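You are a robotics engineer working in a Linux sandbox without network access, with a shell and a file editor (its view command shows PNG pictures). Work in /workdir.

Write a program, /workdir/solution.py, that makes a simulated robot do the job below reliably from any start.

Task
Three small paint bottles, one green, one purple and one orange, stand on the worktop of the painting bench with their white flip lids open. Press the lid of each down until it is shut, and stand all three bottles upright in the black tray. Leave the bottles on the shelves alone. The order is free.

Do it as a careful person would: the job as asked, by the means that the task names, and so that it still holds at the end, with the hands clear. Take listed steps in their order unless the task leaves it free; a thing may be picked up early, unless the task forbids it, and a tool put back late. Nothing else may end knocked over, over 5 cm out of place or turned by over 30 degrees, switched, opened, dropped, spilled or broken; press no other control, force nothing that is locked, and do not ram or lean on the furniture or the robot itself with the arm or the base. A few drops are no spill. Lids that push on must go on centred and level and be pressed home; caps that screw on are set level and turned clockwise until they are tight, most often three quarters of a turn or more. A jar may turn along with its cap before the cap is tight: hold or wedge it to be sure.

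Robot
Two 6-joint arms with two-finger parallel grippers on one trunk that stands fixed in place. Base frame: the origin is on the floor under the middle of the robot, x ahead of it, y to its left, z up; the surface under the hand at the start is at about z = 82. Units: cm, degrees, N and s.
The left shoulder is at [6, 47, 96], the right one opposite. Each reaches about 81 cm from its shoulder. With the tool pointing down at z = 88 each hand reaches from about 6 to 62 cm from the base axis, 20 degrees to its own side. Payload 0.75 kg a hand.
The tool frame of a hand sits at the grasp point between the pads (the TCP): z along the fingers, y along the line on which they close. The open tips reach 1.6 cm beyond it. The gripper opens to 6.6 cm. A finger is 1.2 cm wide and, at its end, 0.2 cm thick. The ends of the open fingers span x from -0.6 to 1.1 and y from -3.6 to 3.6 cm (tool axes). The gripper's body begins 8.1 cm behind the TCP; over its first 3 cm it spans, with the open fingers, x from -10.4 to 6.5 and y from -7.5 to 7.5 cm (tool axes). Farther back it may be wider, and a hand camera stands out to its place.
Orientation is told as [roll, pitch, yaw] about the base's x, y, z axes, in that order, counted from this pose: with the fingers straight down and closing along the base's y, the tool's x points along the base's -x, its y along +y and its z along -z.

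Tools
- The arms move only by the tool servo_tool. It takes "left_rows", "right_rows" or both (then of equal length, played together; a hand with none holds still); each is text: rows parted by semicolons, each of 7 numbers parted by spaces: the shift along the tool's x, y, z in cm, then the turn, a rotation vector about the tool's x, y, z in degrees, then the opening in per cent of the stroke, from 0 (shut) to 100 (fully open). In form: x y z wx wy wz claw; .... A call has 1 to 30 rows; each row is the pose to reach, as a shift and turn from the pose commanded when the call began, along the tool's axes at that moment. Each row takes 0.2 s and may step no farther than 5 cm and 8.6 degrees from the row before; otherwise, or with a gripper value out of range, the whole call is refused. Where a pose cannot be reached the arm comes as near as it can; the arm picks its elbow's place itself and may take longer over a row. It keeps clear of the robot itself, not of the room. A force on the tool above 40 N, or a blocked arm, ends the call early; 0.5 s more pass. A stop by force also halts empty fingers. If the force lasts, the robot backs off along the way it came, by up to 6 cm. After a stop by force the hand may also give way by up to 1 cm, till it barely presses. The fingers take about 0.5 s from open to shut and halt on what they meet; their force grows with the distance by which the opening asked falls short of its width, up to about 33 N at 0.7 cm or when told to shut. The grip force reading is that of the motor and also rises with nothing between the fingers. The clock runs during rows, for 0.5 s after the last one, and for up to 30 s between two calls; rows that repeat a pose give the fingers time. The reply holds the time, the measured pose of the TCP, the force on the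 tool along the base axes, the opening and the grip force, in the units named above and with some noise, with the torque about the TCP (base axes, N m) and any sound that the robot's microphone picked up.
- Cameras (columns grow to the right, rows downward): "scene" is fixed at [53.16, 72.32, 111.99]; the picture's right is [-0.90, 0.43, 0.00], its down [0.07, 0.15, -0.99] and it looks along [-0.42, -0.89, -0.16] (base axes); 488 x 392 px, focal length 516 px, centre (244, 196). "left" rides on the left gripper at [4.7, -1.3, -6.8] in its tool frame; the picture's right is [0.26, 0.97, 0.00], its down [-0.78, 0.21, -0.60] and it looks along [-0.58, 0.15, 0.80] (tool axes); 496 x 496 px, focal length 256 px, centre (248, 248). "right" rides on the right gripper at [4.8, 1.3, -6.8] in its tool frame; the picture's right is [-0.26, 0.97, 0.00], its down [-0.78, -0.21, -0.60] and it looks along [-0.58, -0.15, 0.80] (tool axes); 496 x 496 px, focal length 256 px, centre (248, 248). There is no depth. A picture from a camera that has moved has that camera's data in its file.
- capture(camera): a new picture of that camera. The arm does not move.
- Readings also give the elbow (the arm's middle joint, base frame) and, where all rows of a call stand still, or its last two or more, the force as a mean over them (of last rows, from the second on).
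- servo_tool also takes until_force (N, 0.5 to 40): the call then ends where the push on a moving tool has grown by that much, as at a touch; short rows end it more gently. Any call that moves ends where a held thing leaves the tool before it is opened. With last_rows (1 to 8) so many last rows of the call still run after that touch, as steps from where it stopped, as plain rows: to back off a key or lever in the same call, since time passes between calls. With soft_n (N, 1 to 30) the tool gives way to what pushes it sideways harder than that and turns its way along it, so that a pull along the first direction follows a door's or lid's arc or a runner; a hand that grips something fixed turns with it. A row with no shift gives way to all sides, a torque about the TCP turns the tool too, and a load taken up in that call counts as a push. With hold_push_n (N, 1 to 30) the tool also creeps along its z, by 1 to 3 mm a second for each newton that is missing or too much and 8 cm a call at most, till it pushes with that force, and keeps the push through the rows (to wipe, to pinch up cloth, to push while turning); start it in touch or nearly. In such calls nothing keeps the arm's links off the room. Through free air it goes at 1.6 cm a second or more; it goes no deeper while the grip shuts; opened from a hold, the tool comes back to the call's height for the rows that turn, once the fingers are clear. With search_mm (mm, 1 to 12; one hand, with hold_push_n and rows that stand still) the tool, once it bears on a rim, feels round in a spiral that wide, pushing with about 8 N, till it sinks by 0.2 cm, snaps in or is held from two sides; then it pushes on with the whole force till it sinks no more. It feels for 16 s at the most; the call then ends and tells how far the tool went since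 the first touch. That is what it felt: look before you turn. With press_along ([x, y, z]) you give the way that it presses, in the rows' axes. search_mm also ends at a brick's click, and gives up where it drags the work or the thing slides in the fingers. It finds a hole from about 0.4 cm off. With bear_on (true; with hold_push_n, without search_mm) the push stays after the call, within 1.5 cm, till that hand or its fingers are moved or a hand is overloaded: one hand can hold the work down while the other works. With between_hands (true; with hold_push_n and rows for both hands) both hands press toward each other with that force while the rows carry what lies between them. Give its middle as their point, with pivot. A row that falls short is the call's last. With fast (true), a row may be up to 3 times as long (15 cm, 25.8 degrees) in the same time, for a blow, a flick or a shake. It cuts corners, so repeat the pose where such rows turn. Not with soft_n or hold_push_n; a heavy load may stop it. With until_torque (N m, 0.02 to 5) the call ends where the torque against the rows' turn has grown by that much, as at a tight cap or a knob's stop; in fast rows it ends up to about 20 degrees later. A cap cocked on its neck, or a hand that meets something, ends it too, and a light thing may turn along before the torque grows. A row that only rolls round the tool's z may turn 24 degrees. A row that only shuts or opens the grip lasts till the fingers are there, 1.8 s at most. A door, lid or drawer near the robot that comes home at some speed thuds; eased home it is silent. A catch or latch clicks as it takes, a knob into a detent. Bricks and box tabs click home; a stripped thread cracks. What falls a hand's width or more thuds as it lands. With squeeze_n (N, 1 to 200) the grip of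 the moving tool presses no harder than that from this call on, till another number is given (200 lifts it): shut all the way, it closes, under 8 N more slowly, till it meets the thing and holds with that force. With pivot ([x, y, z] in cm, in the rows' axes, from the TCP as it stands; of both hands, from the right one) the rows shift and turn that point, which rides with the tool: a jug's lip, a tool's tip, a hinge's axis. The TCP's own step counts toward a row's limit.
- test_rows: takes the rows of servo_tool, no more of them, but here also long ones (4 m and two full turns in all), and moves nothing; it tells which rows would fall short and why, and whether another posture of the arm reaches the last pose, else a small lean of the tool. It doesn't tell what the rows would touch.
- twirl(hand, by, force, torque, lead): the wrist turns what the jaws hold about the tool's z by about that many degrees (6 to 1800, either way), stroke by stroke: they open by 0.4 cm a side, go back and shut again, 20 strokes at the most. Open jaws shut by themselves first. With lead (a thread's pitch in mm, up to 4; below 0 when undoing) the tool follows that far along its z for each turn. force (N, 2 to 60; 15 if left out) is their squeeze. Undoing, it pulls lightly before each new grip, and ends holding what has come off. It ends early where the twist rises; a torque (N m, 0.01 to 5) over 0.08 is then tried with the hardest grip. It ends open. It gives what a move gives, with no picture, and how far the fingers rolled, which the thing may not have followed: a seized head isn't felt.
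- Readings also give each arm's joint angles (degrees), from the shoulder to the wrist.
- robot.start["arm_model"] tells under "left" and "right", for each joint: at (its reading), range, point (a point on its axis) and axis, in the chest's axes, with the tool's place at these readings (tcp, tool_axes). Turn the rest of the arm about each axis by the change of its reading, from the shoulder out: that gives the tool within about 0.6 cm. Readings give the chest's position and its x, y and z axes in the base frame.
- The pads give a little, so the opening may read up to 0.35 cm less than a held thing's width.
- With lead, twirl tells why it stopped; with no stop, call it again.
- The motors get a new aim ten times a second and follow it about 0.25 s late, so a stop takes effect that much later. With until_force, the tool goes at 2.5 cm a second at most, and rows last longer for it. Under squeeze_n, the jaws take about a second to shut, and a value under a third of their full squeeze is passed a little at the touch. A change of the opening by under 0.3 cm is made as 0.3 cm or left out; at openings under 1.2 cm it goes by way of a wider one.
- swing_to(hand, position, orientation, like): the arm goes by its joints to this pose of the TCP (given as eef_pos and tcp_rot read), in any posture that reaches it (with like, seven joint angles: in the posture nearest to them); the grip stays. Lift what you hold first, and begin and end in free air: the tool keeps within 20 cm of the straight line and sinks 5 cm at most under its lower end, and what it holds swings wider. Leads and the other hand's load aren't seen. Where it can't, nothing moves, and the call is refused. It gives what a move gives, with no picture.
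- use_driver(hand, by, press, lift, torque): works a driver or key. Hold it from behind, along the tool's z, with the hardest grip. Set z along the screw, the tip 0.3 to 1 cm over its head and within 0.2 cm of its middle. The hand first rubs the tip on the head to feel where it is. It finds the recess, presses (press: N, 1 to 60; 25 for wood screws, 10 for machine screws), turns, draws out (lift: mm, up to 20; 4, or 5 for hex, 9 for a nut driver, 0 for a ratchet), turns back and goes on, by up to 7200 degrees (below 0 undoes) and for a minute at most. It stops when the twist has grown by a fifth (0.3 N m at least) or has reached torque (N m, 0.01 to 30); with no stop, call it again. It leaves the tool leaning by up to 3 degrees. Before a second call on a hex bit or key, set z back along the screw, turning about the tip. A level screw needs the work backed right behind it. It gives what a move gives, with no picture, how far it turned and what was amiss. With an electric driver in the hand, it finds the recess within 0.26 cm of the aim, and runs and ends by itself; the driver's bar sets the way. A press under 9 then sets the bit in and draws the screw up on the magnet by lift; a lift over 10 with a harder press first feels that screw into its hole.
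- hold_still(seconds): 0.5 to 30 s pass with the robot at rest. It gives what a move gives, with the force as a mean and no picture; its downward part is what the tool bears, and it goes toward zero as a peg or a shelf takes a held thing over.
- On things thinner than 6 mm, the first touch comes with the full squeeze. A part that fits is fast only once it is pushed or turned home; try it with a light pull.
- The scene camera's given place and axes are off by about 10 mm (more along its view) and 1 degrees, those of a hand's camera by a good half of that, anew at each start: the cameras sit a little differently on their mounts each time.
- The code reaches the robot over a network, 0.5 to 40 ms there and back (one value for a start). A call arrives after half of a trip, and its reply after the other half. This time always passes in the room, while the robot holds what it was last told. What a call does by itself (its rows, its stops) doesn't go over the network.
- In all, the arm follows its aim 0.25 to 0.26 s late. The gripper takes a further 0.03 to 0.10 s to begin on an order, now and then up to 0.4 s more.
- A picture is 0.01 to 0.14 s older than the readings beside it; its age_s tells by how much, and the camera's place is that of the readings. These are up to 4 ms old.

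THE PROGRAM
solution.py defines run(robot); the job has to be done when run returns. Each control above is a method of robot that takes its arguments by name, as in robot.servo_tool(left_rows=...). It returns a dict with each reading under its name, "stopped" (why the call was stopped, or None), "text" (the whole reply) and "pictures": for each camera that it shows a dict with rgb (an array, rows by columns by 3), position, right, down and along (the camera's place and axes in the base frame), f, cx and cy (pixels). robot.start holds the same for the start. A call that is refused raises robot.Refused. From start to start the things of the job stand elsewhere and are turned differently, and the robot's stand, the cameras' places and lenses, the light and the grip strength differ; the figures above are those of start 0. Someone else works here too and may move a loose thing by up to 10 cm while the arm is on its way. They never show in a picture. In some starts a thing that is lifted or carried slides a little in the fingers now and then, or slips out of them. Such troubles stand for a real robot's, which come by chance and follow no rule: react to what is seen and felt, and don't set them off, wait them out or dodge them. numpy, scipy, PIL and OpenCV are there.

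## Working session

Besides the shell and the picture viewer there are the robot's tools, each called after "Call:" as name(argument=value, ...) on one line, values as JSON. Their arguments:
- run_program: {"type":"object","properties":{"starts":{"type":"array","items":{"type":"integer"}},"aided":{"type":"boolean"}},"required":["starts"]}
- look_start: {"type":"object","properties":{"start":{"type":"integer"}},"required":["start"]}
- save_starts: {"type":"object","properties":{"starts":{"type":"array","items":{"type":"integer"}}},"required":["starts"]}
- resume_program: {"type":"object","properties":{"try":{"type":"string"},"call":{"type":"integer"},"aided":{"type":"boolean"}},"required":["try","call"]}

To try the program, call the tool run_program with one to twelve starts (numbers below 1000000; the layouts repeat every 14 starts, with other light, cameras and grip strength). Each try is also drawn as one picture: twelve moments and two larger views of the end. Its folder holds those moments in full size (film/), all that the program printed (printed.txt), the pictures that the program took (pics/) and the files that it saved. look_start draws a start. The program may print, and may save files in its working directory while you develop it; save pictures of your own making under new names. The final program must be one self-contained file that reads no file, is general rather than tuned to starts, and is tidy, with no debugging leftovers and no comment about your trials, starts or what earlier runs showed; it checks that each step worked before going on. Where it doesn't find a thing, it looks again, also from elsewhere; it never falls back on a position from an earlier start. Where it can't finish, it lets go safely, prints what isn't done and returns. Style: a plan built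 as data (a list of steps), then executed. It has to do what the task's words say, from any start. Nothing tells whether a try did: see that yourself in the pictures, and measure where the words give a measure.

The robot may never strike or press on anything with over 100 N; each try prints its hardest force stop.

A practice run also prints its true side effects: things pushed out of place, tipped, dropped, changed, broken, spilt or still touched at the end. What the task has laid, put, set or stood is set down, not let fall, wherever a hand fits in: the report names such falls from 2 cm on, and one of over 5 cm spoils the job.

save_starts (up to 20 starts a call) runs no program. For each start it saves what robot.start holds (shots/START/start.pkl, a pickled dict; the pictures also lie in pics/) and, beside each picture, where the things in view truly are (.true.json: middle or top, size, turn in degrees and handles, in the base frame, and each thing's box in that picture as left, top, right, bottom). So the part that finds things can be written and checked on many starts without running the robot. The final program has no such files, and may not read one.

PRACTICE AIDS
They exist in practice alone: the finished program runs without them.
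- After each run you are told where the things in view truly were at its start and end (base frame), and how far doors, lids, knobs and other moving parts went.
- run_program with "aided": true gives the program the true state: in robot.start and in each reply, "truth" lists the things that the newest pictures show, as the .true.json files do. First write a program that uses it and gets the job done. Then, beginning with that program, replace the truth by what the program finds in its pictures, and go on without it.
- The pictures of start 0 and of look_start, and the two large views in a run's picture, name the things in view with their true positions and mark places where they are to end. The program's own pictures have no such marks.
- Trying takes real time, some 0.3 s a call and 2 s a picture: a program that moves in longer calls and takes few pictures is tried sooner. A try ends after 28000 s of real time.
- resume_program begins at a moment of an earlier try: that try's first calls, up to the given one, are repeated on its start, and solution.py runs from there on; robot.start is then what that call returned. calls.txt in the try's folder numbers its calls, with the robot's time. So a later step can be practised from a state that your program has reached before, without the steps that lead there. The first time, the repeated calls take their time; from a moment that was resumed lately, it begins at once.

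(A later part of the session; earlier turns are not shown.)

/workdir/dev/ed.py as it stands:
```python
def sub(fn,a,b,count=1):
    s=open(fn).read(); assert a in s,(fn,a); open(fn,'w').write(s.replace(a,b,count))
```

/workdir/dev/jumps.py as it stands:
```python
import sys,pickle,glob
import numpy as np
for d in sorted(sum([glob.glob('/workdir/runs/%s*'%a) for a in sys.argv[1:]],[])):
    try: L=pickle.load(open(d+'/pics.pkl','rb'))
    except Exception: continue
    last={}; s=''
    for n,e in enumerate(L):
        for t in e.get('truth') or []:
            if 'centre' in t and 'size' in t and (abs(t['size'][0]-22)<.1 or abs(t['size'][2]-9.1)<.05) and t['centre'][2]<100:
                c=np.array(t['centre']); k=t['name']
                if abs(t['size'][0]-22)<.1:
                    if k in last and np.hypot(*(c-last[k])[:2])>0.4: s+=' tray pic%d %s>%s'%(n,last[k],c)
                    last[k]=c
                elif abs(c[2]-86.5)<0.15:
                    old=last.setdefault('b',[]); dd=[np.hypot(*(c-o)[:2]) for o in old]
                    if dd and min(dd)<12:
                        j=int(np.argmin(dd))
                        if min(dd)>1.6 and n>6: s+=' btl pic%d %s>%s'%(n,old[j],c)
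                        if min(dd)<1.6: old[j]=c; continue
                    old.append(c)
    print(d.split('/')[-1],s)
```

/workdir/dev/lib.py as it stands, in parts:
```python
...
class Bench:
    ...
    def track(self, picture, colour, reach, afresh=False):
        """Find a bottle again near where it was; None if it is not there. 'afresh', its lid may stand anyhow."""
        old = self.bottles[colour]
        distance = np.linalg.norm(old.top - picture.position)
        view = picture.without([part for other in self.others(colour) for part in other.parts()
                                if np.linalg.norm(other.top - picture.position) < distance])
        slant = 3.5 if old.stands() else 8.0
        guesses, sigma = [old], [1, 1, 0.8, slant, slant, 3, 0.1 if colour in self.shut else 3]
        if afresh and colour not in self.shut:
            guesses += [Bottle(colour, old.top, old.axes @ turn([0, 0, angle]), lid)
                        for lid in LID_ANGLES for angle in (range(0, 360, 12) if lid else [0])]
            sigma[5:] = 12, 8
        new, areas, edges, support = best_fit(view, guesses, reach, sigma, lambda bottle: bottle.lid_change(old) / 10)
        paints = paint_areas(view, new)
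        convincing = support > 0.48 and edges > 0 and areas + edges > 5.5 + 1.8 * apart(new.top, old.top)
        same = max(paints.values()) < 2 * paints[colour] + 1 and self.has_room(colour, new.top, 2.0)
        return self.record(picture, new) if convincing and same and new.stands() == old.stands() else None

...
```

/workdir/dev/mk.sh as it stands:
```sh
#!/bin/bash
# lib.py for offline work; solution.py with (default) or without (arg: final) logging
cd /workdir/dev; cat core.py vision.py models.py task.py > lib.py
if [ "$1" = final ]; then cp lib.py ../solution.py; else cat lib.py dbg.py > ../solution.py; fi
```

```bash
cd /workdir/dev; sed -n 420,840p task.py
```

```text
            return 30 * ramp(gaps, 8.0, 5.2) + 1000 * (gaps < 5.2)

        tray, others = self.bench.tray, self.bench.others(colour)
        local = grid(np.linspace(-6.6, 6.6, 7), [-2.8, 0, 2.8], [Tray.FLOOR])
        spots, waiting = tray.point(local), [other for other in others if not tray.holds(other.top)]
        own = np.abs(local[:, 1]) + sum(crowding(apart(spots[:, None], other.spheres()).min(axis=1)) for other in others)
        ways = grid(*[np.arange(len(spots))] * (1 + len(waiting))).T
        totals = own[ways].sum(axis=0) + sum(crowding(apart(spots[a], spots[b])) for a, b in itertools.combinations(ways, 2))
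        for other, way in zip(waiting, ways[1:]):
            distances = self.bench.nearest_hand(other.top).distance(spots[way])
            totals += 0.5 * distances + 4 * np.maximum(distances - 54, 0)
        biases = totals.reshape(len(spots), -1).min(axis=1)
        return [(bias - biases.min(), spot) for bias, spot, first in zip(biases, spots, own) if first < 1000]

    def bench_spots(self, hand, colour):
        """Roomy spots on the worktop, as near to the tray as that allows."""
        tray, spots = self.bench.tray, grid(np.arange(28.0, 45.0, 4), np.arange(-48.0, 49.0, 4), [TABLE])
        room = np.min([self.bench.free_room(spots[None])[0]]
                      + [apart(spots[:, None], other.spheres()).min(axis=1) - 3 for other in self.bench.others(colour)], axis=0)
        biases = apart(spots, tray.middle) + np.abs(spots[:, 0] - 36) + 60 * ramp(room, 10.0, 5.0) + 30 * tray.holds(spots, 9.0)
        return [(biases[k], spots[k]) for k in np.argsort(biases) if room[k] > 5 and not tray.holds(spots[k], 6.0)][:12]

    def drop(self, hand, bottle, rot, spots):
        """The cheapest of some spots for a bottle that is taken with this turn: the cost, the spot and the turn there.

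        A lying bottle is laid across the arm's bearing, so that it can be stood up next.
        """
        options, foot = [], np.array([*bottle.waist()[:2], bottle.lowest()])
        front = angle_of(-rot[:, 0] if bottle.stands() else bottle.axes[:, 2])
        swings = np.arange(-120, 121, 15) if bottle.stands() else (-95, -70, 70, 95)
        for (bias, spot), swing in itertools.product(spots(hand, bottle.colour), swings):
            yaw = turn([0, 0, hand.bearing(spot) + swing - front])
            there = bottle.moved(yaw, foot, spot)
            if not bottle.stands():
                bias += self.cheapest(self.ways_up(there, [hand], [32]), bottle.colour, GRASP_OPENING, carried=True)[0]
            options.append((bias + abs(swing) / 10, hand, self.visit(*grasp_pose(there, yaw @ rot)), (spot, yaw @ rot)))
        total, _, choice = self.cheapest(options, bottle.colour, GRASP_OPENING, carried=True)
        return total, choice

    def carry(self, bottle, spots):
        """The hand and its turn at the grasp with which a bottle can go to one of some spots."""
        best, along = (math.inf,), angle_of(bottle.axes[:, 2])
        for lean, hand in itertools.product(range(10, 41, 5) if bottle.stands() else (0, 15, -15, 30), self.hands):
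            if abs(lean) >= best[0]:
                continue
            bearing, options = hand.bearing(bottle.top), []
            for yaw in bearing + np.arange(-120, 121, 15) if bottle.stands() else (along, along + 180):
                p, rot = grasp_pose(bottle, tool_axes(yaw, -lean))
                options.append((abs(lean) + abs(wrap(yaw - bearing)) / 10, hand, self.visit(p, rot), rot))
            total, _, rot = self.cheapest(options, bottle.colour, GRASP_OPENING)
            if total < best[0]:
                total += self.drop(hand, bottle, rot, spots)[0]
                if total < best[0]:
                    best = total, hand, rot
        if best[0] == math.inf:
            raise OutOfReach("no hand can carry the %s bottle there" % bottle.colour)
        return best[1:]

    def route(self, load, spot, rot):
        """The stages, each a list of places and turns, that take a held bottle over a spot, low and round other things."""
        hand, colour, start = load.hand, load.pose.colour, load.bottle().waist()
        vias = np.vstack([(start + spot) / 2, grid(np.arange(22.0, 60.0, 2), np.arange(-56.0, 57.0, 2), [TABLE])])
        shares = np.linspace(0, 1, 16)[:, None]
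        ways = np.concatenate([start + shares * (vias - start)[:, None], vias[:, None] + shares * (spot - vias)[:, None]], axis=1)
        ways[:, :, 2] = TABLE + CARRY_LIFT
        toll = 1 + 3 * ramp(self.bench.free_room(ways), 5.0, 1.0)
        for other in self.bench.others(colour):
            gaps = apart(ways[:, :, None], other.spheres()).min(axis=2) - (0 if load.bottle().stands() else 4)
            toll += 8 * ramp(gaps, 6.5, 4.5) + 200 * ramp(gaps, 4.8, 3.8)
        lengths = np.linalg.norm(np.diff(ways, axis=1), axis=2)
        swing = turn_of(rot @ hand.rot.T)
        swings = [swing] if np.linalg.norm(swing) < 90 else [swing, swing - 360 * unit(swing)]
        eased = (1 - np.cos(np.linspace(0, math.pi, 11)[1:])) / 2
        for k, swing in itertools.product(np.argsort((lengths * toll[:, 1:]).sum(axis=1))[:150], swings):
            along = np.append(0, np.cumsum(lengths[k] + 1e-6))
            count = 1 + int(max(along[-1] / 14, np.linalg.norm(swing) / 50))
            stages = [[(np.array([np.interp(share * along[-1], along, way) for way in ways[k].T]),
                        turn(share * swing) @ hand.rot) for share in (stage + eased) / count] for stage in range(count)]
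            poses = (load.hand_pose(*step) for stage in stages for step in stage)
            if self.cost(hand, poses, colour, 2 * BODY_RADIUS, slack=0.5, carried=True) < math.inf:
                return stages
        raise Trouble("there is no way to carry the %s bottle" % colour)


# ---------------------------------------------------------------- the job

FAILURES, ROUNDS = 10, 24       # a bottle is given up after so many failed steps, the job after so many plans


class Job:
    """The steps of the work, and the handling they are made of."""

    def __init__(self, robot):
        self.hands = [Hand(robot, "left"), Hand(robot, "right")]
        self.bench = Bench(self.hands)
        self.planner = Planner(self.bench)
        self.load = None
        self.done = set()
        self.presses = dict.fromkeys(COLOURS, 0)
        self.failures = dict.fromkeys(COLOURS, 0)

    # ------------------------------------------------------------ handling

    def sight(self, hand, colour, reach, afresh=False):
        bottle = self.bench.track(self.bench.look(hand), colour, reach, afresh)
        if bottle is None:
            self.bench.doubts[colour] = math.inf
            raise Trouble("the %s bottle is not where it was" % colour)
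        return bottle

    def approach(self, hand, colour, p, rot, gap, opening):
        """Go to a gap's distance from a pose, and look at the bottle from there."""
        self.bench.take(hand).travel(p - gap * rot[:, 2], rot, opening=opening)
        return self.sight(hand, colour, 3.0, afresh=True)

    def close_in(self, hand, bottle, pose_for, gaps):
        """Go on to a pose at a bottle, along the fingers, looking again after each move aside and at each gap."""
        for gap, next_gap in zip(gaps, gaps[1:] + (0.0,)):
            for _ in range(2):
                p, rot = pose_for(bottle)
                if np.linalg.norm(np.cross(p - hand.p, rot[:, 2])) < 0.7:
                    break
                hand.go(p - gap * rot[:, 2], rot, step=1.2)
                bottle = self.sight(hand, bottle.colour, 1.5)
            p, rot = pose_for(bottle)
            if self.planner.cost(hand, [(p, rot)], bottle.colour, hand.opening, slack=0.6) == math.inf:
                raise Trouble("there is no room for the hand at the %s bottle" % bottle.colour)
            hand.go(p - next_gap * rot[:, 2], rot, step=1.0, within=0.15)
            if next_gap:
                bottle = self.sight(hand, bottle.colour, 1.5)
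        return bottle

    def fold(self, bottle):
        """Swing the lid forward between the fingers: pushed from behind, it would tip the bottle over.

        As the hand turns it strays from its reading; a look from each end of the stroke shows by how much.
        """
        hand, (pinch, stroke) = self.planner.fold(bottle)
        colour, first = bottle.colour, pinch_pose(bottle, *pinch)
        from_end = self.approach(hand, colour, *folded_pose(bottle, *first, stroke), 5.5, PINCH_OPENING)
        if from_end.lid_change(bottle) > LID_SURPRISE:
            return
        bottle = self.approach(hand, colour, *pinch_pose(from_end, *pinch), 5.5, PINCH_OPENING)
        if bottle.lid_change(from_end) > LID_SURPRISE:
            return
        stray = np.clip(from_end.top - bottle.top, -1.0, 1.0)
        bottle = self.close_in(hand, bottle, lambda seen: pinch_pose(seen, *pinch), (5.5, 2.0))
        hand.grip(0.0, squeeze_n=22)
        if not 1.8 < hand.width < 3.0:
            raise Trouble("the %s bottle's lid was missed" % colour)
        poses = []
        for share in np.linspace(0, 1, 10)[1:]:
            p, rot = folded_pose(bottle, hand.p, hand.rot, share * stroke)
            poses.append((p + share * stray - (0.1 + 0.4 * share) * UP, rot))       # the push keeps the bottle on its foot
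        hand.expect(hand.follow(poses, free=False))
        bottle.lid -= stroke
        hand.release(PINCH_OPENING)
        hand.back_out(5.0)

    def press(self, bottle):
        """Press the lid down along its arc with the shut fingers until it clicks."""
        hand, rot = self.planner.press(bottle)
        colour, clicks = bottle.colour, hand.clicks

        def above(seen):
            return press_pose(seen, rot, seen.lid)[0] + 0.8 * UP

        bottle = self.approach(hand, colour, above(bottle), rot, 3.5, FULL_OPENING)
        if bottle.lid > LID_PRESSABLE + 3:
            return
        hand.go(above(bottle) - 2.0 * rot[:, 2], rot, opening=0.0, step=0.7, rest=4)
        hand.go(above(bottle), rot, step=0.7, within=0.15)
        poses = [press_pose(bottle, rot, lid) for lid in np.linspace(bottle.lid, 0.0, 2 + int(abs(bottle.lid) / 5))]
        home = poses[-1][0]
        for depth in (0.3, 0.7, 1.1, 1.5, 1.9):
            hand.expect(hand.follow(poses + [(home - depth * UP, rot)], free=False))
            poses = []
            if hand.clicks > clicks or hand.p[2] - (home[2] - depth) > 1.2:
                break
        self.presses[colour] += 1
        bottle.lid = 0.0
        hand.go(hand.p + 3.0 * UP, step=0.8)

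    def pick(self, hand, bottle, rot):
        """Take a bottle by its waist and lift it."""
        colour = bottle.colour
        bottle = self.approach(hand, colour, *grasp_pose(bottle, rot), 8.0, GRASP_OPENING)
        bottle = self.close_in(hand, bottle, lambda seen: grasp_pose(seen, rot), (8.0, 4.0))
        hand.grip(0.0, squeeze_n=20)
        if not BODY_GRIP < hand.width < 3.6:
            raise Trouble("the %s bottle was missed" % colour)
        self.load = Load(hand, bottle, hand.picture())
        hand.go(hand.p + CARRY_LIFT * UP, step=1.0)
        self.check_load()
        if hand.width < BODY_GRIP:
            raise Trouble("the %s bottle has slid down to its cap" % colour)

    def check_load(self):
        """See how the bottle sits in the fingers. Returns the picture."""
        picture = self.load.hand.picture()
        if not self.load.is_held() or self.load.follow(picture) < 0.45:
            raise Trouble("the %s bottle has slipped" % self.load.pose.colour)
        return picture

    def righted(self, rot):
        """The turn of the hand, nearest to this one, that has the held bottle upright, or level if it rather lies."""
        axis = rot @ self.load.pose.axes[:, 2]
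        return turn(righting(axis, UP if axis[2] > 0.55 else heading(angle_of(axis)))) @ rot

    def bring(self, spot, rot, check):
        """Take the held bottle over a spot, with a check after each stage. Returns what the last check gave."""
        load, hand = self.load, self.load.hand
        for stage in self.planner.route(load, spot, rot):
            hand.expect(hand.follow([load.hand_pose(*step) for step in stage]))
            result = check()
        return result

    def set_down(self, spot):
        """Right the held bottle, lower it until the hand no longer follows its command, and let go."""
        load, hand = self.load, self.load.hand
        p, rot = load.hand_pose(spot, self.righted(hand.rot))
        hand.go(p + 1.0 * UP, rot, step=0.8, within=0.3)
        for depth in np.arange(0.5, 3.1, 0.5):
            hand.go(p - depth * UP, rot, step=0.3, free=False)
            if hand.p[2] - (p[2] - depth) > 0.35:
                break
        self.let_go()

    def let_go(self):
        load, hand = self.load, self.load.hand
        self.bench.bottles[load.pose.colour] = load.bottle().levelled()
        self.bench.doubts[load.pose.colour] = math.inf
        self.load = None
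        hand.release(GRASP_OPENING)
        hand.back_out(8.0)

    def clear_in_tray(self, picture, spot):
        """Sight the tray and the bottles in it from over a spot. Returns whether that spot is still a good one."""
        bench, colour = self.bench, self.load.pose.colour
        picture = picture.without(self.load.bottle().parts(), border=14)
        bench.track_in_tray(picture, colour)
        view = picture.without([part for other in bench.others(colour) for part in other.parts()], border=14)
        tray = fit_tray(view, bench.tray, 0.15)
        if tray:
            bench.record_tray(view, tray)
        if not bench.tray.holds(spot, -3.2) or not bench.has_room(colour, spot, 4.5):
            return False
        pixels = view.project(spot + rings((2.6, 0), (1.8, 0), (1.0, 0))[None])
        clear = sample(view.clear, pixels)
        if (clear * (1 - sample(view.dark, pixels))).sum() > 0.15 * clear.sum() + 1:
            raise Trouble("the spot in the tray is not free")
        return True

    def carry(self, bottle, spots):
        """Take a bottle to the best of some spots."""
        hand, grasp = self.planner.carry(bottle, spots)
        self.pick(hand, bottle, grasp)
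        for _ in range(3):
            _, choice = self.planner.drop(hand, bottle, grasp, spots)
            if choice is None:
                break
            spot, rot = choice
            picture = self.bring(spot, self.righted(rot), self.check_load)
            if not self.bench.tray.holds(spot) or self.clear_in_tray(picture, spot):
                return self.set_down(spot)
        raise Trouble("no spot for the %s bottle can be reached" % bottle.colour)

    def stand_up(self, bottle):
        """Swing a lying bottle upright and set it on its foot."""
        hand, rot = self.planner.stand_up(bottle)
        self.pick(hand, bottle, rot)
        spot = self.bench.floor(self.load.origin)
        swing = righting(self.load.bottle().axes[:, 2], UP)
        hand.expect(hand.follow([self.load.hand_pose(spot + 2.5 * UP, turn(share * swing) @ hand.rot)
                                 for share in np.linspace(0, 1, 24)[1:]]))
        self.check_load()
        self.set_down(spot)

    def put_back(self):
        """Set the held bottle down where it was taken, or else on a roomy spot of the worktop."""
        load, hand = self.load, self.load.hand
        spots = [spot for _, spot in self.planner.bench_spots(hand, load.pose.colour)]
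        spots = [self.bench.floor(load.origin)] * 2 + sorted(spots, key=lambda spot: apart(spot, hand.p))[:3]
        for spot in spots:
            if not self.load or not load.is_held():
                break
            try:
                if apart(load.bottle().waist(), spot) > 2:
                    self.bring(spot, turn([0, 0, hand.bearing(spot) - hand.bearing(hand.p)]) @ hand.rot, lambda: None)
                if load.is_held():
                    load.follow(hand.picture())
                    self.set_down(spot)
            except Trouble as trouble:
                print("put_back: %s" % trouble)
        if self.load and load.is_held():
            hand.move(hand.p - (load.bottle().lowest() - self.bench.floor(hand.p)[2]) * UP, step=0.4, free=False)
        if self.load:
            self.let_go()

    def recover(self):
        """Set down what is held, and draw the hands back."""
        self.planner.shunned += [(hand.p, hand.rot) for hand in self.hands]
        if self.load:
            self.put_back()
        for hand in self.hands:
            if hand.p[2] < TRAVEL_HEIGHT:
                hand.grip(max(hand.opening, PINCH_OPENING))
                hand.back_out(6.0)

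    # ------------------------------------------------------------ the steps

    def calibrate_cameras(self):
        self.clear_hands()
        for hand in self.hands:
            pictures = []
            for yaw, pitch in ((0, 0), (-35, -12), (25, 10), (-60, 5)):
                hand.travel(hand.rest, tool_axes(yaw * np.sign(hand.rest[1]), pitch), opening=FULL_OPENING)
                pictures.append(Picture(hand.shot()))
                if len(pictures) > 1 and hand.calibrate(pictures):
                    break

    def find_things(self):
        missing = self.bench.search(name for name in ["tray"] + self.colours_in_play() if self.bench.doubts[name] == math.inf)
        if "tray" in missing:
            raise Trouble("the tray was not found")
        for colour in missing:
            self.failures[colour] += FAILURES // 2

    def set_aside_for(self, action, colour, *arguments):
        """Do something with a bottle; where no hand can, first move it to a roomier spot."""
        try:
            action(self.bench.bottles[colour], *arguments)
        except OutOfReach:
            self.carry(self.bench.bottles[colour], self.planner.bench_spots)
            action(self.bench.inspect(colour), *arguments)

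    def make_ready(self, colour):
        """Look at the bottle, and stand it up if it has fallen over."""
        if not self.bench.inspect(colour).stands():
            self.set_aside_for(self.stand_up, colour)
            if not self.bench.inspect(colour).stands():
                raise Trouble("the %s bottle does not stand" % colour)

    def shut_lid(self, colour):
        tries = itertools.count()
        while colour not in self.bench.shut:
            if next(tries) == 10:
                raise Trouble("the %s bottle's lid is not shut" % colour)
            clicks, presses = sum(hand.clicks for hand in self.hands), self.presses[colour]
            self.set_aside_for(self.fold if self.bench.bottles[colour].lid > LID_PRESSABLE else self.press, colour)
            if sum(hand.clicks for hand in self.hands) > clicks:
                self.bench.shut.add(colour)
                self.bench.bottles[colour].lid = 0.0
            elif self.presses[colour] > presses:
                bottle = self.bench.inspect(colour)
                if not bottle.stands():
                    raise Trouble("the %s bottle has fallen over" % colour)
                if bottle.lid < LID_SHUT and presses:
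                    self.bench.shut.add(colour)

    def put_in_tray(self, colour):
        if not self.bench.in_tray(self.bench.bottles[colour]):
            self.bench.inspect_tray(colour)
            self.set_aside_for(self.carry, colour, self.planner.tray_spots)
        self.confirm(colour)

    def confirm(self, colour):
        self.done.discard(colour)
        if not self.bench.in_tray(self.bench.inspect(colour)):
            raise Trouble("the %s bottle does not stand in the tray" % colour)
        self.done.add(colour)

    def clear_hands(self):
        for hand in self.hands:
            hand.park()

    # ------------------------------------------------------------ the plan

    def colours_in_play(self):
        return [colour for colour in COLOURS if self.failures[colour] < FAILURES]

    def plan(self):
        """The steps still to be done; the bottle nearest to the tray goes first and clears the way for the next."""
        bench = self.bench
        colours = [colour for colour in self.colours_in_play() if colour in bench.bottles]
        colours.sort(key=lambda colour: (self.failures[colour] // 2, apart(bench.bottles[colour].top, bench.tray.middle)))
        steps = [(step, colour) for colour in colours if colour not in self.done
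                 for step in (self.make_ready, self.shut_lid, self.put_in_tray)]
        return steps + [(self.confirm, colour) for colour in colours]


def run(robot):
    job = Job(robot)

    def execute(steps):
        """Carry out steps until one fails. Returns whether all worked."""
        for step, *colour in steps:
            try:
                step(*colour)
            except (Trouble, robot.Refused) as trouble:
                print("%s: %s" % (step.__name__, trouble))
                if colour:
                    job.failures[colour[0]] += 1
                if step != job.recover:
                    execute([(job.recover,)])
                return False
        return True

    execute([(job.calibrate_cameras,)])
    for _ in range(ROUNDS):
        if execute([(job.find_things,)]) and execute(job.plan()) and job.done >= set(job.colours_in_play()):
            break
    execute([(job.clear_hands,)])
    for colour in COLOURS:
        if colour not in job.bench.shut:
            print("Not done: the %s bottle's lid is not shut." % colour)
        if colour not in job.done:
            print("Not done: the %s bottle does not stand in the tray." % colour)
```

```bash
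cd /workdir/dev; cat dbg.py; cat chk.sh; cat show.py
```

```text
import pickle as _pk, functools as _ft, time as _tm
np.set_printoptions(suppress=True,linewidth=200,precision=2)
_out=open('log.txt','w'); _PICS=[]; _S={'truth':None,'t':0,'n':0}
def log(*a):
    _out.write('%6.1f '%_S['t']+' '.join(str(np.round(x,2)) if isinstance(x,(np.ndarray,float,np.floating)) else str(x) for x in a)+'\n'); _out.flush()
def _desc(v):
    if isinstance(v,Fit): return _desc(v.bottle)+' a%.0f e%.0f s%.2f'%v[1:]
    if isinstance(v,Bottle): return '<%s %s h%.0f lid%.0f tilt%.0f%s>'%(v.colour,np.round(v.top,1),angle_of(v.axes[:,0]),v.lid,math.degrees(math.acos(min(1,v.axes[2,2]))),' s%.2f m%.0f'%(v.support,v.merit) if hasattr(v,'merit') else '')
    if isinstance(v,Tray): return '<tray %s %.0f s%.2f>'%(np.round(v.middle,1),angle_of(v.axes[:,0]),getattr(v,'support',0))
    if isinstance(v,Arm): return v.side
    if isinstance(v,Picture): return 'pic%d'%getattr(v,'n',-1)
    if isinstance(v,np.ndarray) and v.shape==(3,3): return 'R(yaw%.0f lean%.0f)'%(angle_of(-v[:,0]),math.degrees(math.acos(min(1,-v[2,2]))))
    if isinstance(v,(tuple,list)): return '('+' '.join(map(_desc,v[:5]))+')'
    if isinstance(v,(float,np.floating,np.ndarray)): return str(np.round(v,1))
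    if callable(v) or isinstance(v,(Job,Bench,Planner)): return ''
    return str(v)
def _truth(p,rad=7):
    s=''
    for t in _S['truth'] or []:
        if ('lid' in t['name'] or 'bottle' in t['name']) and np.hypot(*(np.array(t['centre'][:2])-p[:2]))<rad and t['centre'][2]<105:
            s+=f" lid {t['now']}" if 'lid' in t['name'] else f" btl {t['centre']} tilt {t['tilt']} h {wrap(t['yaw']+90)}"
    return s
def _wrap(owner,name,enter=False):
    get=owner.get if isinstance(owner,dict) else lambda n:getattr(owner,n,None)
    f=get(name)
    if f is None: return
    @_ft.wraps(f)
    def g(*a,**k):
        if enter: log('>>',name,*map(_desc,a))
        t=_tm.process_time()
        try: r=f(*a,**k)
        except Trouble as e: log('!!',name,e); raise
        pics=[x for x in a if isinstance(x,Picture)]
        if pics and isinstance(r,(Bottle,Tray,Fit)) and hasattr(pics[0],'n'): _PICS[pics[0].n]['fits'].append((name,(r.bottle if isinstance(r,Fit) else r).parts()))
        if not enter and name!='fit_tray' and not (name.startswith('find_') and r is None): log('  ',name,*[_desc(x) for x in a if not isinstance(x,list)][:4],'->',_desc(r),'%.1fs'%(_tm.process_time()-t))
        return r
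    if isinstance(owner,dict): owner[name]=g
    else: setattr(owner,name,g)
for _n in ('fold','press','carry','pick','set_down','shut_lid','put_in_tray','put_back','recover','stand_up','make_ready','confirm','find_things'): _wrap(Job,_n,True)
for _n in ('search','inspect','inspect_tray'): _wrap(Bench,_n,True)
for _n in ('fold','press','carry','stand_up'): _wrap(Planner,_n)
_wrap(Job,'clear_in_tray'); _wrap(Bench,'record_tray'); _wrap(Bench,'track')
for _n in ('find_bottle','find_tray','fit_tray'): _wrap(globals(),_n)
_follow=Load.follow
def _follow2(self,picture):
    m=_follow(self,picture); d=self.pose.axes.T@(self.pose.waist()-self.first.waist()); slip=np.array([d[2],np.hypot(*d[:2]),turn_of(self.pose.axes@self.first.axes.T)[1]])
    log('   load pic%d'%picture.n,'slip',slip,'match',m,_desc(self.bottle())); _PICS[picture.n]['fits'].append(('load',self.bottle().parts())); return m
Load.follow=_follow2
_wrap(Hand,'calibrate')
_read=Arm.read
def _read2(self,reply):
    _read(self,reply); _S['t']=reply['time']; _S['truth']=reply.get('truth'); _S['n']+=1
    heard=[l for l in reply.get('text','').split('\n') if 'heard' in l]
    if self.p[2]<99 or heard or reply.get('stopped'): log('      .',self.side[0],self.p,reply[self.side+'_tcp_rot'],'w',self.width,'f',reply[self.side+'_contact_force'],_truth(self.p),*heard,reply.get('stopped') or '')
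Arm.read=_read2
_shot=Hand.shot
def _shot2(self):
    r=self.robot.capture(camera=self.side); pic=r['pictures'][self.side]
    _PICS.append(dict(side=self.side,pic=pic,p=self.p.copy(),rot=self.rot.copy(),width=self.width,q=self.q.copy(),truth=r.get('truth'),corr=self.correction.copy(),fits=[],t=_S['t']))
    return pic
Hand.shot=_shot2
_picture=Hand.picture
def _picture2(self):
    P=_picture(self); P.n=len(_PICS)-1; return P
Hand.picture=_picture2
_run=run
def run(robot):
    try: _run(robot)
    finally: _pk.dump(_PICS,open('pics.pkl','wb'))
#!/bin/bash
# short report of a run with logs
cd /workdir/dev; python folds.py $1 | awk '{ if ($0 !~ /tilt [0-4]>0/) print }' | cut -c1-150; python carries.py $1 | sed -E 's/ \[[^]]*\]//g' | cut -c1-200; python jumps.py $1 | awk 'NF>1'; grep -H '!!' ../runs/$1*/log.txt | grep 'put_in\|shut_lid\|make_ready\|confirm\|find_th' | sed 's/.*runs.//;s/.log.txt//'
import sys,pickle
sys.path.insert(0,'/workdir/dev')
from data import *
from lib import *
# show.py RUN zoom/full n n n ...
run=sys.argv[1]; mode=sys.argv[2]; L=pickle.load(open('/workdir/runs/%s/pics.pkl'%run,'rb')); ims=[]
for n in map(int,sys.argv[3:]):
    e=L[n]; P=Picture(e['pic'],e['corr'])
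    if mode=='full': M=np.array([[1.,0,0],[0,1,0]]); size=496
    else:
        fs=[f for f in e['fits'] if len(f[1])==3]
        c=P.project(fs[-1][1][0].mean(0)) if fs else np.array([248,120]); M=np.array([[2.5,0,160-2.5*c[0]],[0,2.5,190-2.5*c[1]]]); size=320
    im=cv2.warpAffine(e['pic']['rgb'],M,(size,size),flags=cv2.INTER_CUBIC)
    for name,parts in (e['fits'] if mode=='full' else fs[-1:]):
        for part,col in zip(parts,((255,0,0),(0,255,255),(0,0,255))):
            cv2.polylines(im,[np.int32(cv2.convexHull(np.float32(np.clip(P.project(part),-2000,2000)*M[0,0]+M[:,2]))*16)],True,col,1,cv2.LINE_AA,4)
    ims.append(label(im,'pic%d t=%.0f'%(n,e['t'])))
sheet(ims,cols=min(len(ims),4 if mode=='full' else 6))
```

```bash
cd /workdir/dev; python - <<'E'
from ed import sub
sub('task.py',"areas + edges > 5.5 + 1.8 *","areas + edges > 6.5 + 1.8 *")
E
./mk.sh; python -c "import lib"; python -m pyflakes lib.py 2>/dev/null | head
```

```text
(no output)
```

Call:
run_program(starts=[112,113,114,115,117,119,125], aided=true)

```text
start 112: the program ran to its end; ended at 349 s after 208 calls; force stops 0; side effects: none; picture: runs/015_start112/film.png
truly, at the start (base frame, cm): flip lid middle [39.6, 12.5, 92.4], turned to 100.0 degrees (shut 0.0, open 150.0); settled paint bottle middle [38.3, 13.9, 86.5], turned -138.0 degrees; block tray top [37.9, -8.9, 82.4], turned -90.0 degrees; flip lid middle [36.9, -31.5, 92.4], turned to 100.0 degrees (shut 0.0, open 150.0); settled paint bottle middle [36.9, -33.4, 86.5], turned 1.0 degrees; flip lid middle [34.3, 27.5, 92.4], turned to 100.0 degrees (shut 0.0, open 150.0); settled paint bottle middle [32.4, 27.7, 86.5], turned -96.0 degrees; soil block tray middle [37.9, -8.9, 83.2], turned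 -90.0 degrees; wide paint brush middle [53.8, 3.7, 83.1], turned 0.0 degrees; medium clay pot middle [59.5, -16.0, 87.3], turned 148.0 degrees; blue paint jar middle [57.0, 20.0, 84.6], turned -90.0 degrees; wide paint brush middle [56.5, 3.5, 83.1], turned 0.0 degrees; ceramic brush rest middle [58.0, 4.5, 82.3], turned -90.0 degrees; yellow paint jar middle [57.0, 27.5, 84.6], turned -90.0 degrees; wide paint brush middle [59.2, 3.3, 83.1], turned 0.0 degrees; markers drawer middle [43.4, 10.0, 69.7], slid to 0.0 (shut 0.0, open 33.0)
truly, at the end (base frame, cm): flip lid middle [41.6, -7.4, 92.0], turned to -0.0 degrees (shut 0.0, open 150.0); settled paint bottle middle [41.6, -7.4, 86.9], turned -178.0 degrees; block tray top [37.9, -8.9, 82.4], turned -90.0 degrees; flip lid middle [39.0, -14.9, 92.0], turned to -0.0 degrees (shut 0.0, open 150.0); settled paint bottle middle [39.0, -14.8, 86.9], turned 24.0 degrees; flip lid middle [35.4, -2.3, 92.0], turned to -0.0 degrees (shut 0.0, open 150.0); settled paint bottle middle [35.4, -2.3, 86.9], turned -120.0 degrees; river pebble middle [57.0, -41.9, 83.1], turned 104.0 degrees; copper plant tag middle [55.5, -52.0, 82.1], turned -84.0 degrees; copper plant tag middle [55.5, -61.0, 82.1], turned -88.0 degrees; banded clay pot middle [61.0, -30.0, 87.3], turned -91.0 degrees; tags and pebbles drawer middle [43.4, -45.3, 69.7], slid to 0.0 (shut 0.0, open 33.0)
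truly, parts that move: flip lid turns from 0 (shut) to 150 (open) degrees: 100 at the start, 100 to 100 on the way, 100 at the end; flip lid turns from 0 (shut) to 150 (open) degrees: 100 at the start, 100 to 100 on the way, 100 at the end; flip lid turns from 0 (shut) to 150 (open) degrees: 100 at the start, 100 to 100.1 on the way, 100.1 at the end; markers drawer slides from 0 (shut) to 330 (open) mm: 0 at the start, 0 to 0 on the way, 0 at the end; tags and pebbles drawer slides from 0 (shut) to 330 (open) mm: 0 at the start, 0 to 0 on the way, 0 at the end; flip lid turns from 0 (shut) to 150 (open) degrees: 101.4 at the start, 101.4 to 101.4 on the way, 101.4 at the end; flip lid turns from 0 (shut) to 150 (open) degrees: 73.4 at the start, 73.4 to 73.4 on the way, 73.4 at the end; flip lid turns from 0 (shut) to 150 (open) degrees: 73.5 at the start, 73.5 to 73.5 on the way, 73.5 at the end

start 113: the program ran to its end; ended at 369 s after 221 calls; force stops 0; side effects: none; picture: runs/015_start113/film.png
truly, at the start (base frame, cm): flip lid middle [50.7, 32.6, 92.4], turned to 100.0 degrees (shut 0.0, open 150.0); settled paint bottle middle [49.9, 34.4, 86.5], turned -156.0 degrees; block tray top [35.3, 0.4, 82.4], turned 93.0 degrees; flip lid middle [36.1, -13.9, 92.4], turned to 100.0 degrees (shut 0.0, open 150.0); settled paint bottle middle [34.6, -15.1, 86.5], turned -51.0 degrees; flip lid middle [36.8, 32.9, 92.4], turned to 100.0 degrees (shut 0.0, open 150.0); settled paint bottle middle [37.9, 34.5, 86.5], turned 144.0 degrees; soil block tray middle [35.3, 0.4, 83.2], turned 93.0 degrees; wide paint brush middle [53.8, 8.7, 83.1], turned 0.0 degrees; medium clay pot middle [59.5, -11.0, 87.3], turned 147.0 degrees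; wide paint brush middle [56.5, 8.5, 83.1], turned 0.0 degrees; ceramic brush rest middle [58.0, 9.5, 82.3], turned -90.0 degrees; wide paint brush middle [59.2, 8.3, 83.1], turned 0.0 degrees; wide paint brush middle [61.9, 8.1, 83.1], turned 0.0 degrees; markers drawer middle [43.4, 15.0, 69.7], slid to 0.0 (shut 0.0, open 33.0); banded clay pot middle [61.0, -25.0, 87.3], turned -91.0 degrees
truly, at the end (base frame, cm): flip lid middle [37.6, 7.0, 92.0], turned to -0.0 degrees (shut 0.0, open 150.0); settled paint bottle middle [37.6, 7.0, 86.9], turned 169.0 degrees; block tray top [35.3, 0.4, 82.4], turned 93.0 degrees; flip lid middle [37.9, -5.2, 92.0], turned to -0.0 degrees (shut 0.0, open 150.0); settled paint bottle middle [37.9, -5.1, 86.9], turned -47.0 degrees; flip lid middle [32.3, 0.1, 92.0], turned to -0.0 degrees (shut 0.0, open 150.0); settled paint bottle middle [32.3, 0.1, 86.9], turned 105.0 degrees; red paint jar middle [57.0, 40.0, 84.6], turned -90.0 degrees; copper plant tag middle [55.5, -47.0, 82.1], turned -84.0 degrees; river pebble middle [57.0, -36.9, 83.1], turned 104.0 degrees; copper plant tag middle [55.5, -56.0, 82.1], turned -88.0 degrees; yellow paint jar middle [57.0, 32.5, 84.6], turned -90.0 degrees; blue paint jar middle [57.0, 25.0, 84.6], turned -90.0 degrees; tags and pebbles drawer middle [43.4, -40.3, 69.7], slid to 0.0 (shut 0.0, open 33.0); banded clay pot middle [61.0, -25.0, 87.3], turned -91.0 degrees; painted pebble middle [57.0, -68.1, 83.1], turned 131.0 degrees
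truly, parts that move: flip lid turns from 0 (shut) to 150 (open) degrees: 100 at the start, -0 to 100 on the way, -0 at the end; flip lid turns from 0 (shut) to 150 (open) degrees: 100 at the start, 100 to 100 on the way, 100 at the end; flip lid turns from 0 (shut) to 150 (open) degrees: 100 at the start, -0 to 100 on the way, -0 at the end; markers drawer slides from 0 (shut) to 330 (open) mm: 0 at the start, 0 to 0 on the way, 0 at the end; tags and pebbles drawer slides from 0 (shut) to 330 (open) mm: 0 at the start, 0 to 0 on the way, 0 at the end; flip lid turns from 0 (shut) to 150 (open) degrees: 100.4 at the start, 100.4 to 100.4 on the way, 100.4 at the end; flip lid turns from 0 (shut) to 150 (open) degrees: 72.1 at the start, 72.1 to 72.1 on the way, 72.1 at the end; flip lid turns from 0 (shut) to 150 (open) degrees: 71.9 at the start, 71.9 to 71.9 on the way, 71.9 at the end

start 114: the program ran to its end; ended at 360 s after 212 calls; force stops 0; side effects: none; picture: runs/015_start114/film.png
truly, at the start (base frame, cm): flip lid middle [44.5, 26.8, 92.4], turned to 100.0 degrees (shut 0.0, open 150.0); settled paint bottle middle [44.3, 24.9, 86.5], turned -7.0 degrees; block tray top [37.7, -4.1, 82.4], turned 96.0 degrees; flip lid middle [45.1, -39.8, 92.4], turned to 100.0 degrees (shut 0.0, open 150.0); settled paint bottle middle [43.8, -41.2, 86.5], turned -41.0 degrees; flip lid middle [35.9, 14.6, 92.4], turned to 100.0 degrees (shut 0.0, open 150.0); settled paint bottle middle [35.7, 12.7, 86.5], turned -6.0 degrees; soil block tray middle [37.7, -4.1, 83.2], turned 96.0 degrees; wide paint brush middle [53.8, 3.7, 83.1], turned 0.0 degrees; blue paint jar middle [57.0, 20.0, 84.6], turned -90.0 degrees; medium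 clay pot middle [59.5, -16.0, 87.3], turned 147.0 degrees; wide paint brush middle [56.5, 3.5, 83.1], turned 0.0 degrees; ceramic brush rest middle [58.0, 4.5, 82.3], turned -90.0 degrees; yellow paint jar middle [57.0, 27.5, 84.6], turned -90.0 degrees; wide paint brush middle [59.2, 3.3, 83.1], turned 0.0 degrees; markers drawer middle [43.4, 10.0, 69.7], slid to 0.0 (shut 0.0, open 33.0)
truly, at the end (base frame, cm): flip lid middle [35.1, 2.6, 92.0], turned to -0.0 degrees (shut 0.0, open 150.0); settled paint bottle middle [35.2, 2.6, 86.9], turned -39.0 degrees; block tray top [37.7, -4.1, 82.4], turned 96.0 degrees; flip lid middle [38.3, -11.3, 92.0], turned to -0.0 degrees (shut 0.0, open 150.0); settled paint bottle middle [38.3, -11.2, 86.9], turned 2.0 degrees; flip lid middle [42.0, -3.2, 92.0], turned to -0.0 degrees (shut 0.0, open 150.0); settled paint bottle middle [42.0, -3.2, 86.9], turned -15.0 degrees; river pebble middle [57.0, -41.9, 83.1], turned 104.0 degrees; copper plant tag middle [55.5, -52.0, 82.1], turned -84.0 degrees; red paint jar middle [57.0, 35.0, 84.6], turned -90.0 degrees; copper plant tag middle [55.5, -61.0, 82.1], turned -88.0 degrees; banded clay pot middle [61.0, -30.0, 87.3], turned -91.0 degrees; yellow paint jar middle [57.0, 27.5, 84.6], turned -90.0 degrees; tags and pebbles drawer middle [43.4, -45.3, 69.7], slid to 0.0 (shut 0.0, open 33.0); blue paint jar middle [57.0, 20.0, 84.6], turned -90.0 degrees
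truly, parts that move: flip lid turns from 0 (shut) to 150 (open) degrees: 100 at the start, 100 to 100 on the way, 100 at the end; flip lid turns from 0 (shut) to 150 (open) degrees: 100 at the start, 100 to 100.2 on the way, 100.2 at the end; flip lid turns from 0 (shut) to 150 (open) degrees: 100 at the start, 100 to 100 on the way, 100 at the end; markers drawer slides from 0 (shut) to 330 (open) mm: 0 at the start, 0 to 0 on the way, 0 at the end; tags and pebbles drawer slides from 0 (shut) to 330 (open) mm: 0 at the start, 0 to 0 on the way, 0 at the end; flip lid turns from 0 (shut) to 150 (open) degrees: 100.3 at the start, 100.3 to 100.3 on the way, 100.3 at the end; flip lid turns from 0 (shut) to 150 (open) degrees: 73.2 at the start, 73.1 to 73.2 on the way, 73.1 at the end; flip lid turns from 0 (shut) to 150 (open) degrees: 73.3 at the start, 73.3 to 73.3 on the way, 73.3 at the end

start 115: the program ran to its end; ended at 371 s after 233 calls; force stops 0; side effects: none; picture: runs/015_start115/film.png
truly, at the start (base frame, cm): flip lid middle [43.1, 7.0, 92.4], turned to 100.0 degrees (shut 0.0, open 150.0); settled paint bottle middle [44.2, 8.6, 86.5], turned 145.0 degrees; block tray top [37.7, -12.5, 82.4], turned 67.0 degrees; flip lid middle [50.9, -33.1, 92.4], turned to 100.0 degrees (shut 0.0, open 150.0); settled paint bottle middle [49.2, -34.0, 86.5], turned -61.0 degrees; flip lid middle [36.0, 26.1, 92.4], turned to 100.0 degrees (shut 0.0, open 150.0); settled paint bottle middle [35.0, 27.7, 86.5], turned -148.0 degrees; soil block tray middle [37.7, -12.5, 83.2], turned 67.0 degrees; wide paint brush middle [53.8, 3.7, 83.1], turned 0.0 degrees; blue paint jar middle [57.0, 20.0, 84.6], turned -90.0 degrees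; wide paint brush middle [56.5, 3.5, 83.1], turned 0.0 degrees; yellow paint jar middle [57.0, 27.5, 84.6], turned -90.0 degrees; ceramic brush rest middle [58.0, 4.5, 82.3], turned -90.0 degrees; wide paint brush middle [59.2, 3.3, 83.1], turned 0.0 degrees; markers drawer middle [43.4, 10.0, 69.7], slid to 0.0 (shut 0.0, open 33.0); red paint jar middle [57.0, 35.0, 84.6], turned -90.0 degrees
truly, at the end (base frame, cm): flip lid middle [39.1, -11.0, 92.0], turned to -0.0 degrees (shut 0.0, open 150.0); settled paint bottle middle [39.1, -11.0, 86.9], turned 122.0 degrees; block tray top [37.7, -12.5, 82.4], turned 67.0 degrees; flip lid middle [36.9, -18.5, 92.0], turned to -0.0 degrees (shut 0.0, open 150.0); settled paint bottle middle [36.9, -18.5, 86.9], turned -32.0 degrees; flip lid middle [39.0, -4.6, 92.0], turned to -0.0 degrees (shut 0.0, open 150.0); settled paint bottle middle [39.0, -4.7, 86.9], turned -173.0 degrees; copper plant tag middle [55.5, -52.0, 82.1], turned -84.0 degrees; river pebble middle [57.0, -41.9, 83.1], turned 104.0 degrees; red paint jar middle [57.0, 35.0, 84.6], turned -90.0 degrees; copper plant tag middle [55.5, -61.0, 82.1], turned -88.0 degrees; yellow paint jar middle [57.0, 27.5, 84.6], turned -90.0 degrees; banded clay pot middle [61.0, -30.0, 87.3], turned -91.0 degrees; tags and pebbles drawer middle [43.4, -45.3, 69.7], slid to 0.0 (shut 0.0, open 33.0); soil block tray middle [37.7, -12.5, 83.2], turned 67.0 degrees; blue paint jar middle [57.0, 20.0, 84.6], turned -90.0 degrees
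truly, parts that move: flip lid turns from 0 (shut) to 150 (open) degrees: 100 at the start, 100 to 100 on the way, 100 at the end; flip lid turns from 0 (shut) to 150 (open) degrees: 100 at the start, 100 to 100 on the way, 100 at the end; flip lid turns from 0 (shut) to 150 (open) degrees: 100 at the start, 100 to 100 on the way, 100 at the end; markers drawer slides from 0 (shut) to 330 (open) mm: 0 at the start, 0 to 0 on the way, 0 at the end; tags and pebbles drawer slides from 0 (shut) to 330 (open) mm: 0 at the start, 0 to 0 on the way, 0 at the end; banding wheel speed dial turns from 0 (shut) to 140 (open) degrees: 0 at the start, 0 to 0 on the way, 0 at the end; flip lid turns from 0 (shut) to 150 (open) degrees: 100.1 at the start, 100.1 to 100.1 on the way, 100.1 at the end; flip lid turns from 0 (shut) to 150 (open) degrees: 82.4 at the start, 82.4 to 82.4 on the way, 82.4 at the end

start 117: the program ran to its end; ended at 363 s after 218 calls; force stops 0; side effects: none; picture: runs/015_start117/film.png
truly, at the start (base frame, cm): flip lid middle [46.4, 36.2, 92.4], turned to 100.0 degrees (shut 0.0, open 150.0); settled paint bottle middle [46.8, 34.3, 86.5], turned 11.0 degrees; block tray top [36.0, -5.4, 82.4], turned 58.0 degrees; flip lid middle [29.3, -25.0, 92.4], turned to 100.0 degrees (shut 0.0, open 150.0); settled paint bottle middle [31.0, -24.1, 86.5], turned 118.0 degrees; flip lid middle [46.1, 21.1, 92.4], turned to 100.0 degrees (shut 0.0, open 150.0); settled paint bottle middle [44.9, 22.6, 86.5], turned -140.0 degrees; soil block tray middle [36.0, -5.4, 83.2], turned 58.0 degrees; blue paint jar middle [57.0, 25.0, 84.6], turned -90.0 degrees; wide paint brush middle [53.8, 8.7, 83.1], turned 0.0 degrees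; yellow paint jar middle [57.0, 32.5, 84.6], turned -90.0 degrees; wide paint brush middle [56.5, 8.5, 83.1], turned 0.0 degrees; ceramic brush rest middle [58.0, 9.5, 82.3], turned -90.0 degrees; medium clay pot middle [59.5, -11.0, 87.3], turned 148.0 degrees; wide paint brush middle [59.2, 8.3, 83.1], turned 0.0 degrees; red paint jar middle [57.0, 40.0, 84.6], turned -90.0 degrees
truly, at the end (base frame, cm): flip lid middle [32.7, -3.7, 92.0], turned to -0.0 degrees (shut 0.0, open 150.0); settled paint bottle middle [32.7, -3.7, 86.9], turned -59.0 degrees; block tray top [36.0, -5.4, 82.4], turned 58.0 degrees; flip lid middle [33.9, -11.0, 92.0], turned to -0.0 degrees (shut 0.0, open 150.0); settled paint bottle middle [33.9, -11.0, 86.9], turned 121.0 degrees; flip lid middle [41.9, -0.9, 92.0], turned to -0.0 degrees (shut 0.0, open 150.0); settled paint bottle middle [41.9, -0.9, 86.9], turned -174.0 degrees; copper plant tag middle [55.5, -47.0, 82.1], turned -84.0 degrees; red paint jar middle [57.0, 40.0, 84.6], turned -90.0 degrees; river pebble middle [57.0, -36.9, 83.1], turned 104.0 degrees; copper plant tag middle [55.5, -56.0, 82.1], turned -88.0 degrees; yellow paint jar middle [57.0, 32.5, 84.6], turned -90.0 degrees; blue paint jar middle [57.0, 25.0, 84.6], turned -90.0 degrees; tags and pebbles drawer middle [43.4, -40.3, 69.7], slid to 0.0 (shut 0.0, open 33.0); banded clay pot middle [61.0, -25.0, 87.3], turned -91.0 degrees; painted pebble middle [57.1, -68.1, 83.1], turned 131.0 degrees
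truly, parts that move: flip lid turns from 0 (shut) to 150 (open) degrees: 100 at the start, 100 to 100 on the way, 100 at the end; flip lid turns from 0 (shut) to 150 (open) degrees: 100 at the start, 100 to 100 on the way, 100 at the end; flip lid turns from 0 (shut) to 150 (open) degrees: 100 at the start, 100 to 100 on the way, 100 at the end; tags and pebbles drawer slides from 0 (shut) to 330 (open) mm: 0 at the start, 0 to 0 on the way, 0 at the end; flip lid turns from 0 (shut) to 150 (open) degrees: 100 at the start, 71.7 to 100 on the way, 71.7 at the end; flip lid turns from 0 (shut) to 150 (open) degrees: 71.8 at the start, 71.8 to 71.8 on the way, 71.8 at the end; flip lid turns from 0 (shut) to 150 (open) degrees: 71.9 at the start, 71.9 to 71.9 on the way, 71.9 at the end; flip lid turns from 0 (shut) to 150 (open) degrees: 70.5 at the start, 70.5 to 70.5 on the way, 70.5 at the end

start 119: the program ran to its end; ended at 374 s after 218 calls; force stops 0; side effects: none; picture: runs/015_start119/film.png
truly, at the start (base frame, cm): flip lid middle [38.3, 27.8, 92.4], turned to 100.0 degrees (shut 0.0, open 150.0); settled paint bottle middle [39.8, 29.0, 86.5], turned 129.0 degrees; block tray top [31.5, 0.5, 82.4], turned -118.0 degrees; flip lid middle [36.4, -20.0, 92.4], turned to 100.0 degrees (shut 0.0, open 150.0); settled paint bottle middle [38.2, -19.3, 86.5], turned 112.0 degrees; flip lid middle [28.4, 24.9, 92.4], turned to 100.0 degrees (shut 0.0, open 150.0); settled paint bottle middle [30.3, 25.2, 86.5], turned 98.0 degrees; soil block tray middle [31.5, 0.5, 83.2], turned -118.0 degrees; yellow paint jar middle [52.0, 32.5, 84.6], turned -90.0 degrees; blue paint jar middle [52.0, 25.0, 84.6], turned -90.0 degrees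; red paint jar middle [52.0, 40.0, 84.6], turned -90.0 degrees; wide paint brush middle [48.8, 8.7, 83.1], turned 0.0 degrees; medium clay pot middle [54.5, -11.0, 87.3], turned 148.0 degrees; wide paint brush middle [51.5, 8.5, 83.1], turned 0.0 degrees; banding wheel speed dial middle [63.5, 16.5, 86.3], turned to 0.0 degrees (shut 0.0, open 140.0); wide paint brush middle [54.2, 8.3, 83.1], turned 0.0 degrees
truly, at the end (base frame, cm): flip lid middle [33.3, 6.2, 92.0], turned to -0.0 degrees (shut 0.0, open 150.0); settled paint bottle middle [33.2, 6.2, 86.9], turned 104.0 degrees; block tray top [31.5, 0.5, 82.4], turned -117.0 degrees; flip lid middle [31.1, -7.2, 92.0], turned to -0.0 degrees (shut 0.0, open 150.0); settled paint bottle middle [31.0, -7.2, 86.9], turned 127.0 degrees; flip lid middle [27.4, -1.0, 92.0], turned to -0.0 degrees (shut 0.0, open 150.0); settled paint bottle middle [27.3, -1.0, 86.9], turned 62.0 degrees; copper plant tag middle [50.5, -47.0, 82.1], turned -84.0 degrees; river pebble middle [52.0, -36.9, 83.1], turned 104.0 degrees; copper plant tag middle [50.5, -56.0, 82.1], turned -88.0 degrees; blue paint jar middle [52.0, 25.0, 84.6], turned -90.0 degrees; banded clay pot middle [56.0, -25.0, 87.3], turned -91.0 degrees; painted pebble middle [52.1, -68.1, 83.1], turned 131.0 degrees
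truly, parts that move: flip lid turns from 0 (shut) to 150 (open) degrees: 100 at the start, 100 to 100.3 on the way, 100.3 at the end; flip lid turns from 0 (shut) to 150 (open) degrees: 100 at the start, 100 to 100 on the way, 100 at the end; flip lid turns from 0 (shut) to 150 (open) degrees: 100 at the start, 100 to 100 on the way, 100 at the end; banding wheel speed dial turns from 0 (shut) to 140 (open) degrees: 0 at the start, 0 to 0 on the way, 0 at the end; dryer switch turns from 0 (shut) to 44 (open) degrees: -0 at the start, -0 to -0 on the way, -0 at the end; flip lid turns from 0 (shut) to 150 (open) degrees: 100 at the start, 100 to 100 on the way, 100 at the end; flip lid turns from 0 (shut) to 150 (open) degrees: 72.8 at the start, 72.8 to 72.8 on the way, 72.8 at the end; flip lid turns from 0 (shut) to 150 (open) degrees: 72.9 at the start, 72.9 to 72.9 on the way, 72.9 at the end

start 125: the program ran to its end; ended at 360 s after 219 calls; force stops 0; side effects: none; picture: runs/015_start125/film.png
truly, at the start (base frame, cm): flip lid middle [49.9, 13.7, 92.4], turned to 100.0 degrees (shut 0.0, open 150.0); settled paint bottle middle [49.4, 15.6, 86.5], turned -164.0 degrees; block tray top [30.6, -5.8, 82.4], turned 87.0 degrees; flip lid middle [33.6, -19.9, 92.4], turned to 100.0 degrees (shut 0.0, open 150.0); settled paint bottle middle [31.8, -20.4, 86.5], turned -73.0 degrees; flip lid middle [29.5, 30.8, 92.4], turned to 100.0 degrees (shut 0.0, open 150.0); settled paint bottle middle [29.8, 28.9, 86.5], turned 9.0 degrees; soil block tray middle [30.6, -5.8, 83.2], turned 87.0 degrees; wide paint brush middle [53.8, 3.7, 83.1], turned 0.0 degrees; wide paint brush middle [56.5, 3.5, 83.1], turned 0.0 degrees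; blue paint jar middle [57.0, 20.0, 84.6], turned -90.0 degrees; medium clay pot middle [59.5, -16.0, 87.3], turned 147.0 degrees; ceramic brush rest middle [58.0, 4.5, 82.3], turned -90.0 degrees; wide paint brush middle [59.2, 3.3, 83.1], turned 0.0 degrees; yellow paint jar middle [57.0, 27.5, 84.6], turned -90.0 degrees; wide paint brush middle [61.9, 3.1, 83.1], turned 0.0 degrees
truly, at the end (base frame, cm): flip lid middle [28.0, -3.5, 92.0], turned to -0.0 degrees (shut 0.0, open 150.0); settled paint bottle middle [27.9, -3.5, 86.9], turned 165.0 degrees; flip lid middle [30.0, -12.3, 92.0], turned to -0.0 degrees (shut 0.0, open 150.0); settled paint bottle middle [30.0, -12.3, 86.9], turned -67.0 degrees; flip lid middle [33.8, 0.8, 92.0], turned to -0.0 degrees (shut 0.0, open 150.0); settled paint bottle middle [33.8, 0.8, 86.9], turned -60.0 degrees; river pebble middle [57.0, -41.9, 83.1], turned 104.0 degrees; copper plant tag middle [55.5, -52.0, 82.1], turned -84.0 degrees; copper plant tag middle [55.5, -61.0, 82.1], turned -88.0 degrees; yellow paint jar middle [57.0, 27.5, 84.6], turned -90.0 degrees; banded clay pot middle [61.0, -30.0, 87.3], turned -91.0 degrees; tags and pebbles drawer middle [43.4, -45.3, 69.7], slid to 0.0 (shut 0.0, open 33.0); blue paint jar middle [57.0, 20.0, 84.6], turned -90.0 degrees
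truly, parts that move: flip lid turns from 0 (shut) to 150 (open) degrees: 100 at the start, 100 to 100 on the way, 100 at the end; flip lid turns from 0 (shut) to 150 (open) degrees: 100 at the start, -0 to 100 on the way, -0 at the end; flip lid turns from 0 (shut) to 150 (open) degrees: 100 at the start, 100 to 100 on the way, 100 at the end; tags and pebbles drawer slides from 0 (shut) to 330 (open) mm: 0 at the start, 0 to 0 on the way, 0 at the end; flip lid turns from 0 (shut) to 150 (open) degrees: 100.1 at the start, -0 to 100.1 on the way, -0 at the end; flip lid turns from 0 (shut) to 150 (open) degrees: 72 at the start, 41.2 to 72 on the way, 41.2 at the end; markers drawer slides from 0 (shut) to 330 (open) mm: 0 at the start, 0 to 0 on the way, 0 at the end; flip lid turns from 0 (shut) to 150 (open) degrees: -0 at the start, -0 to -0 on the way, -0 at the end
```

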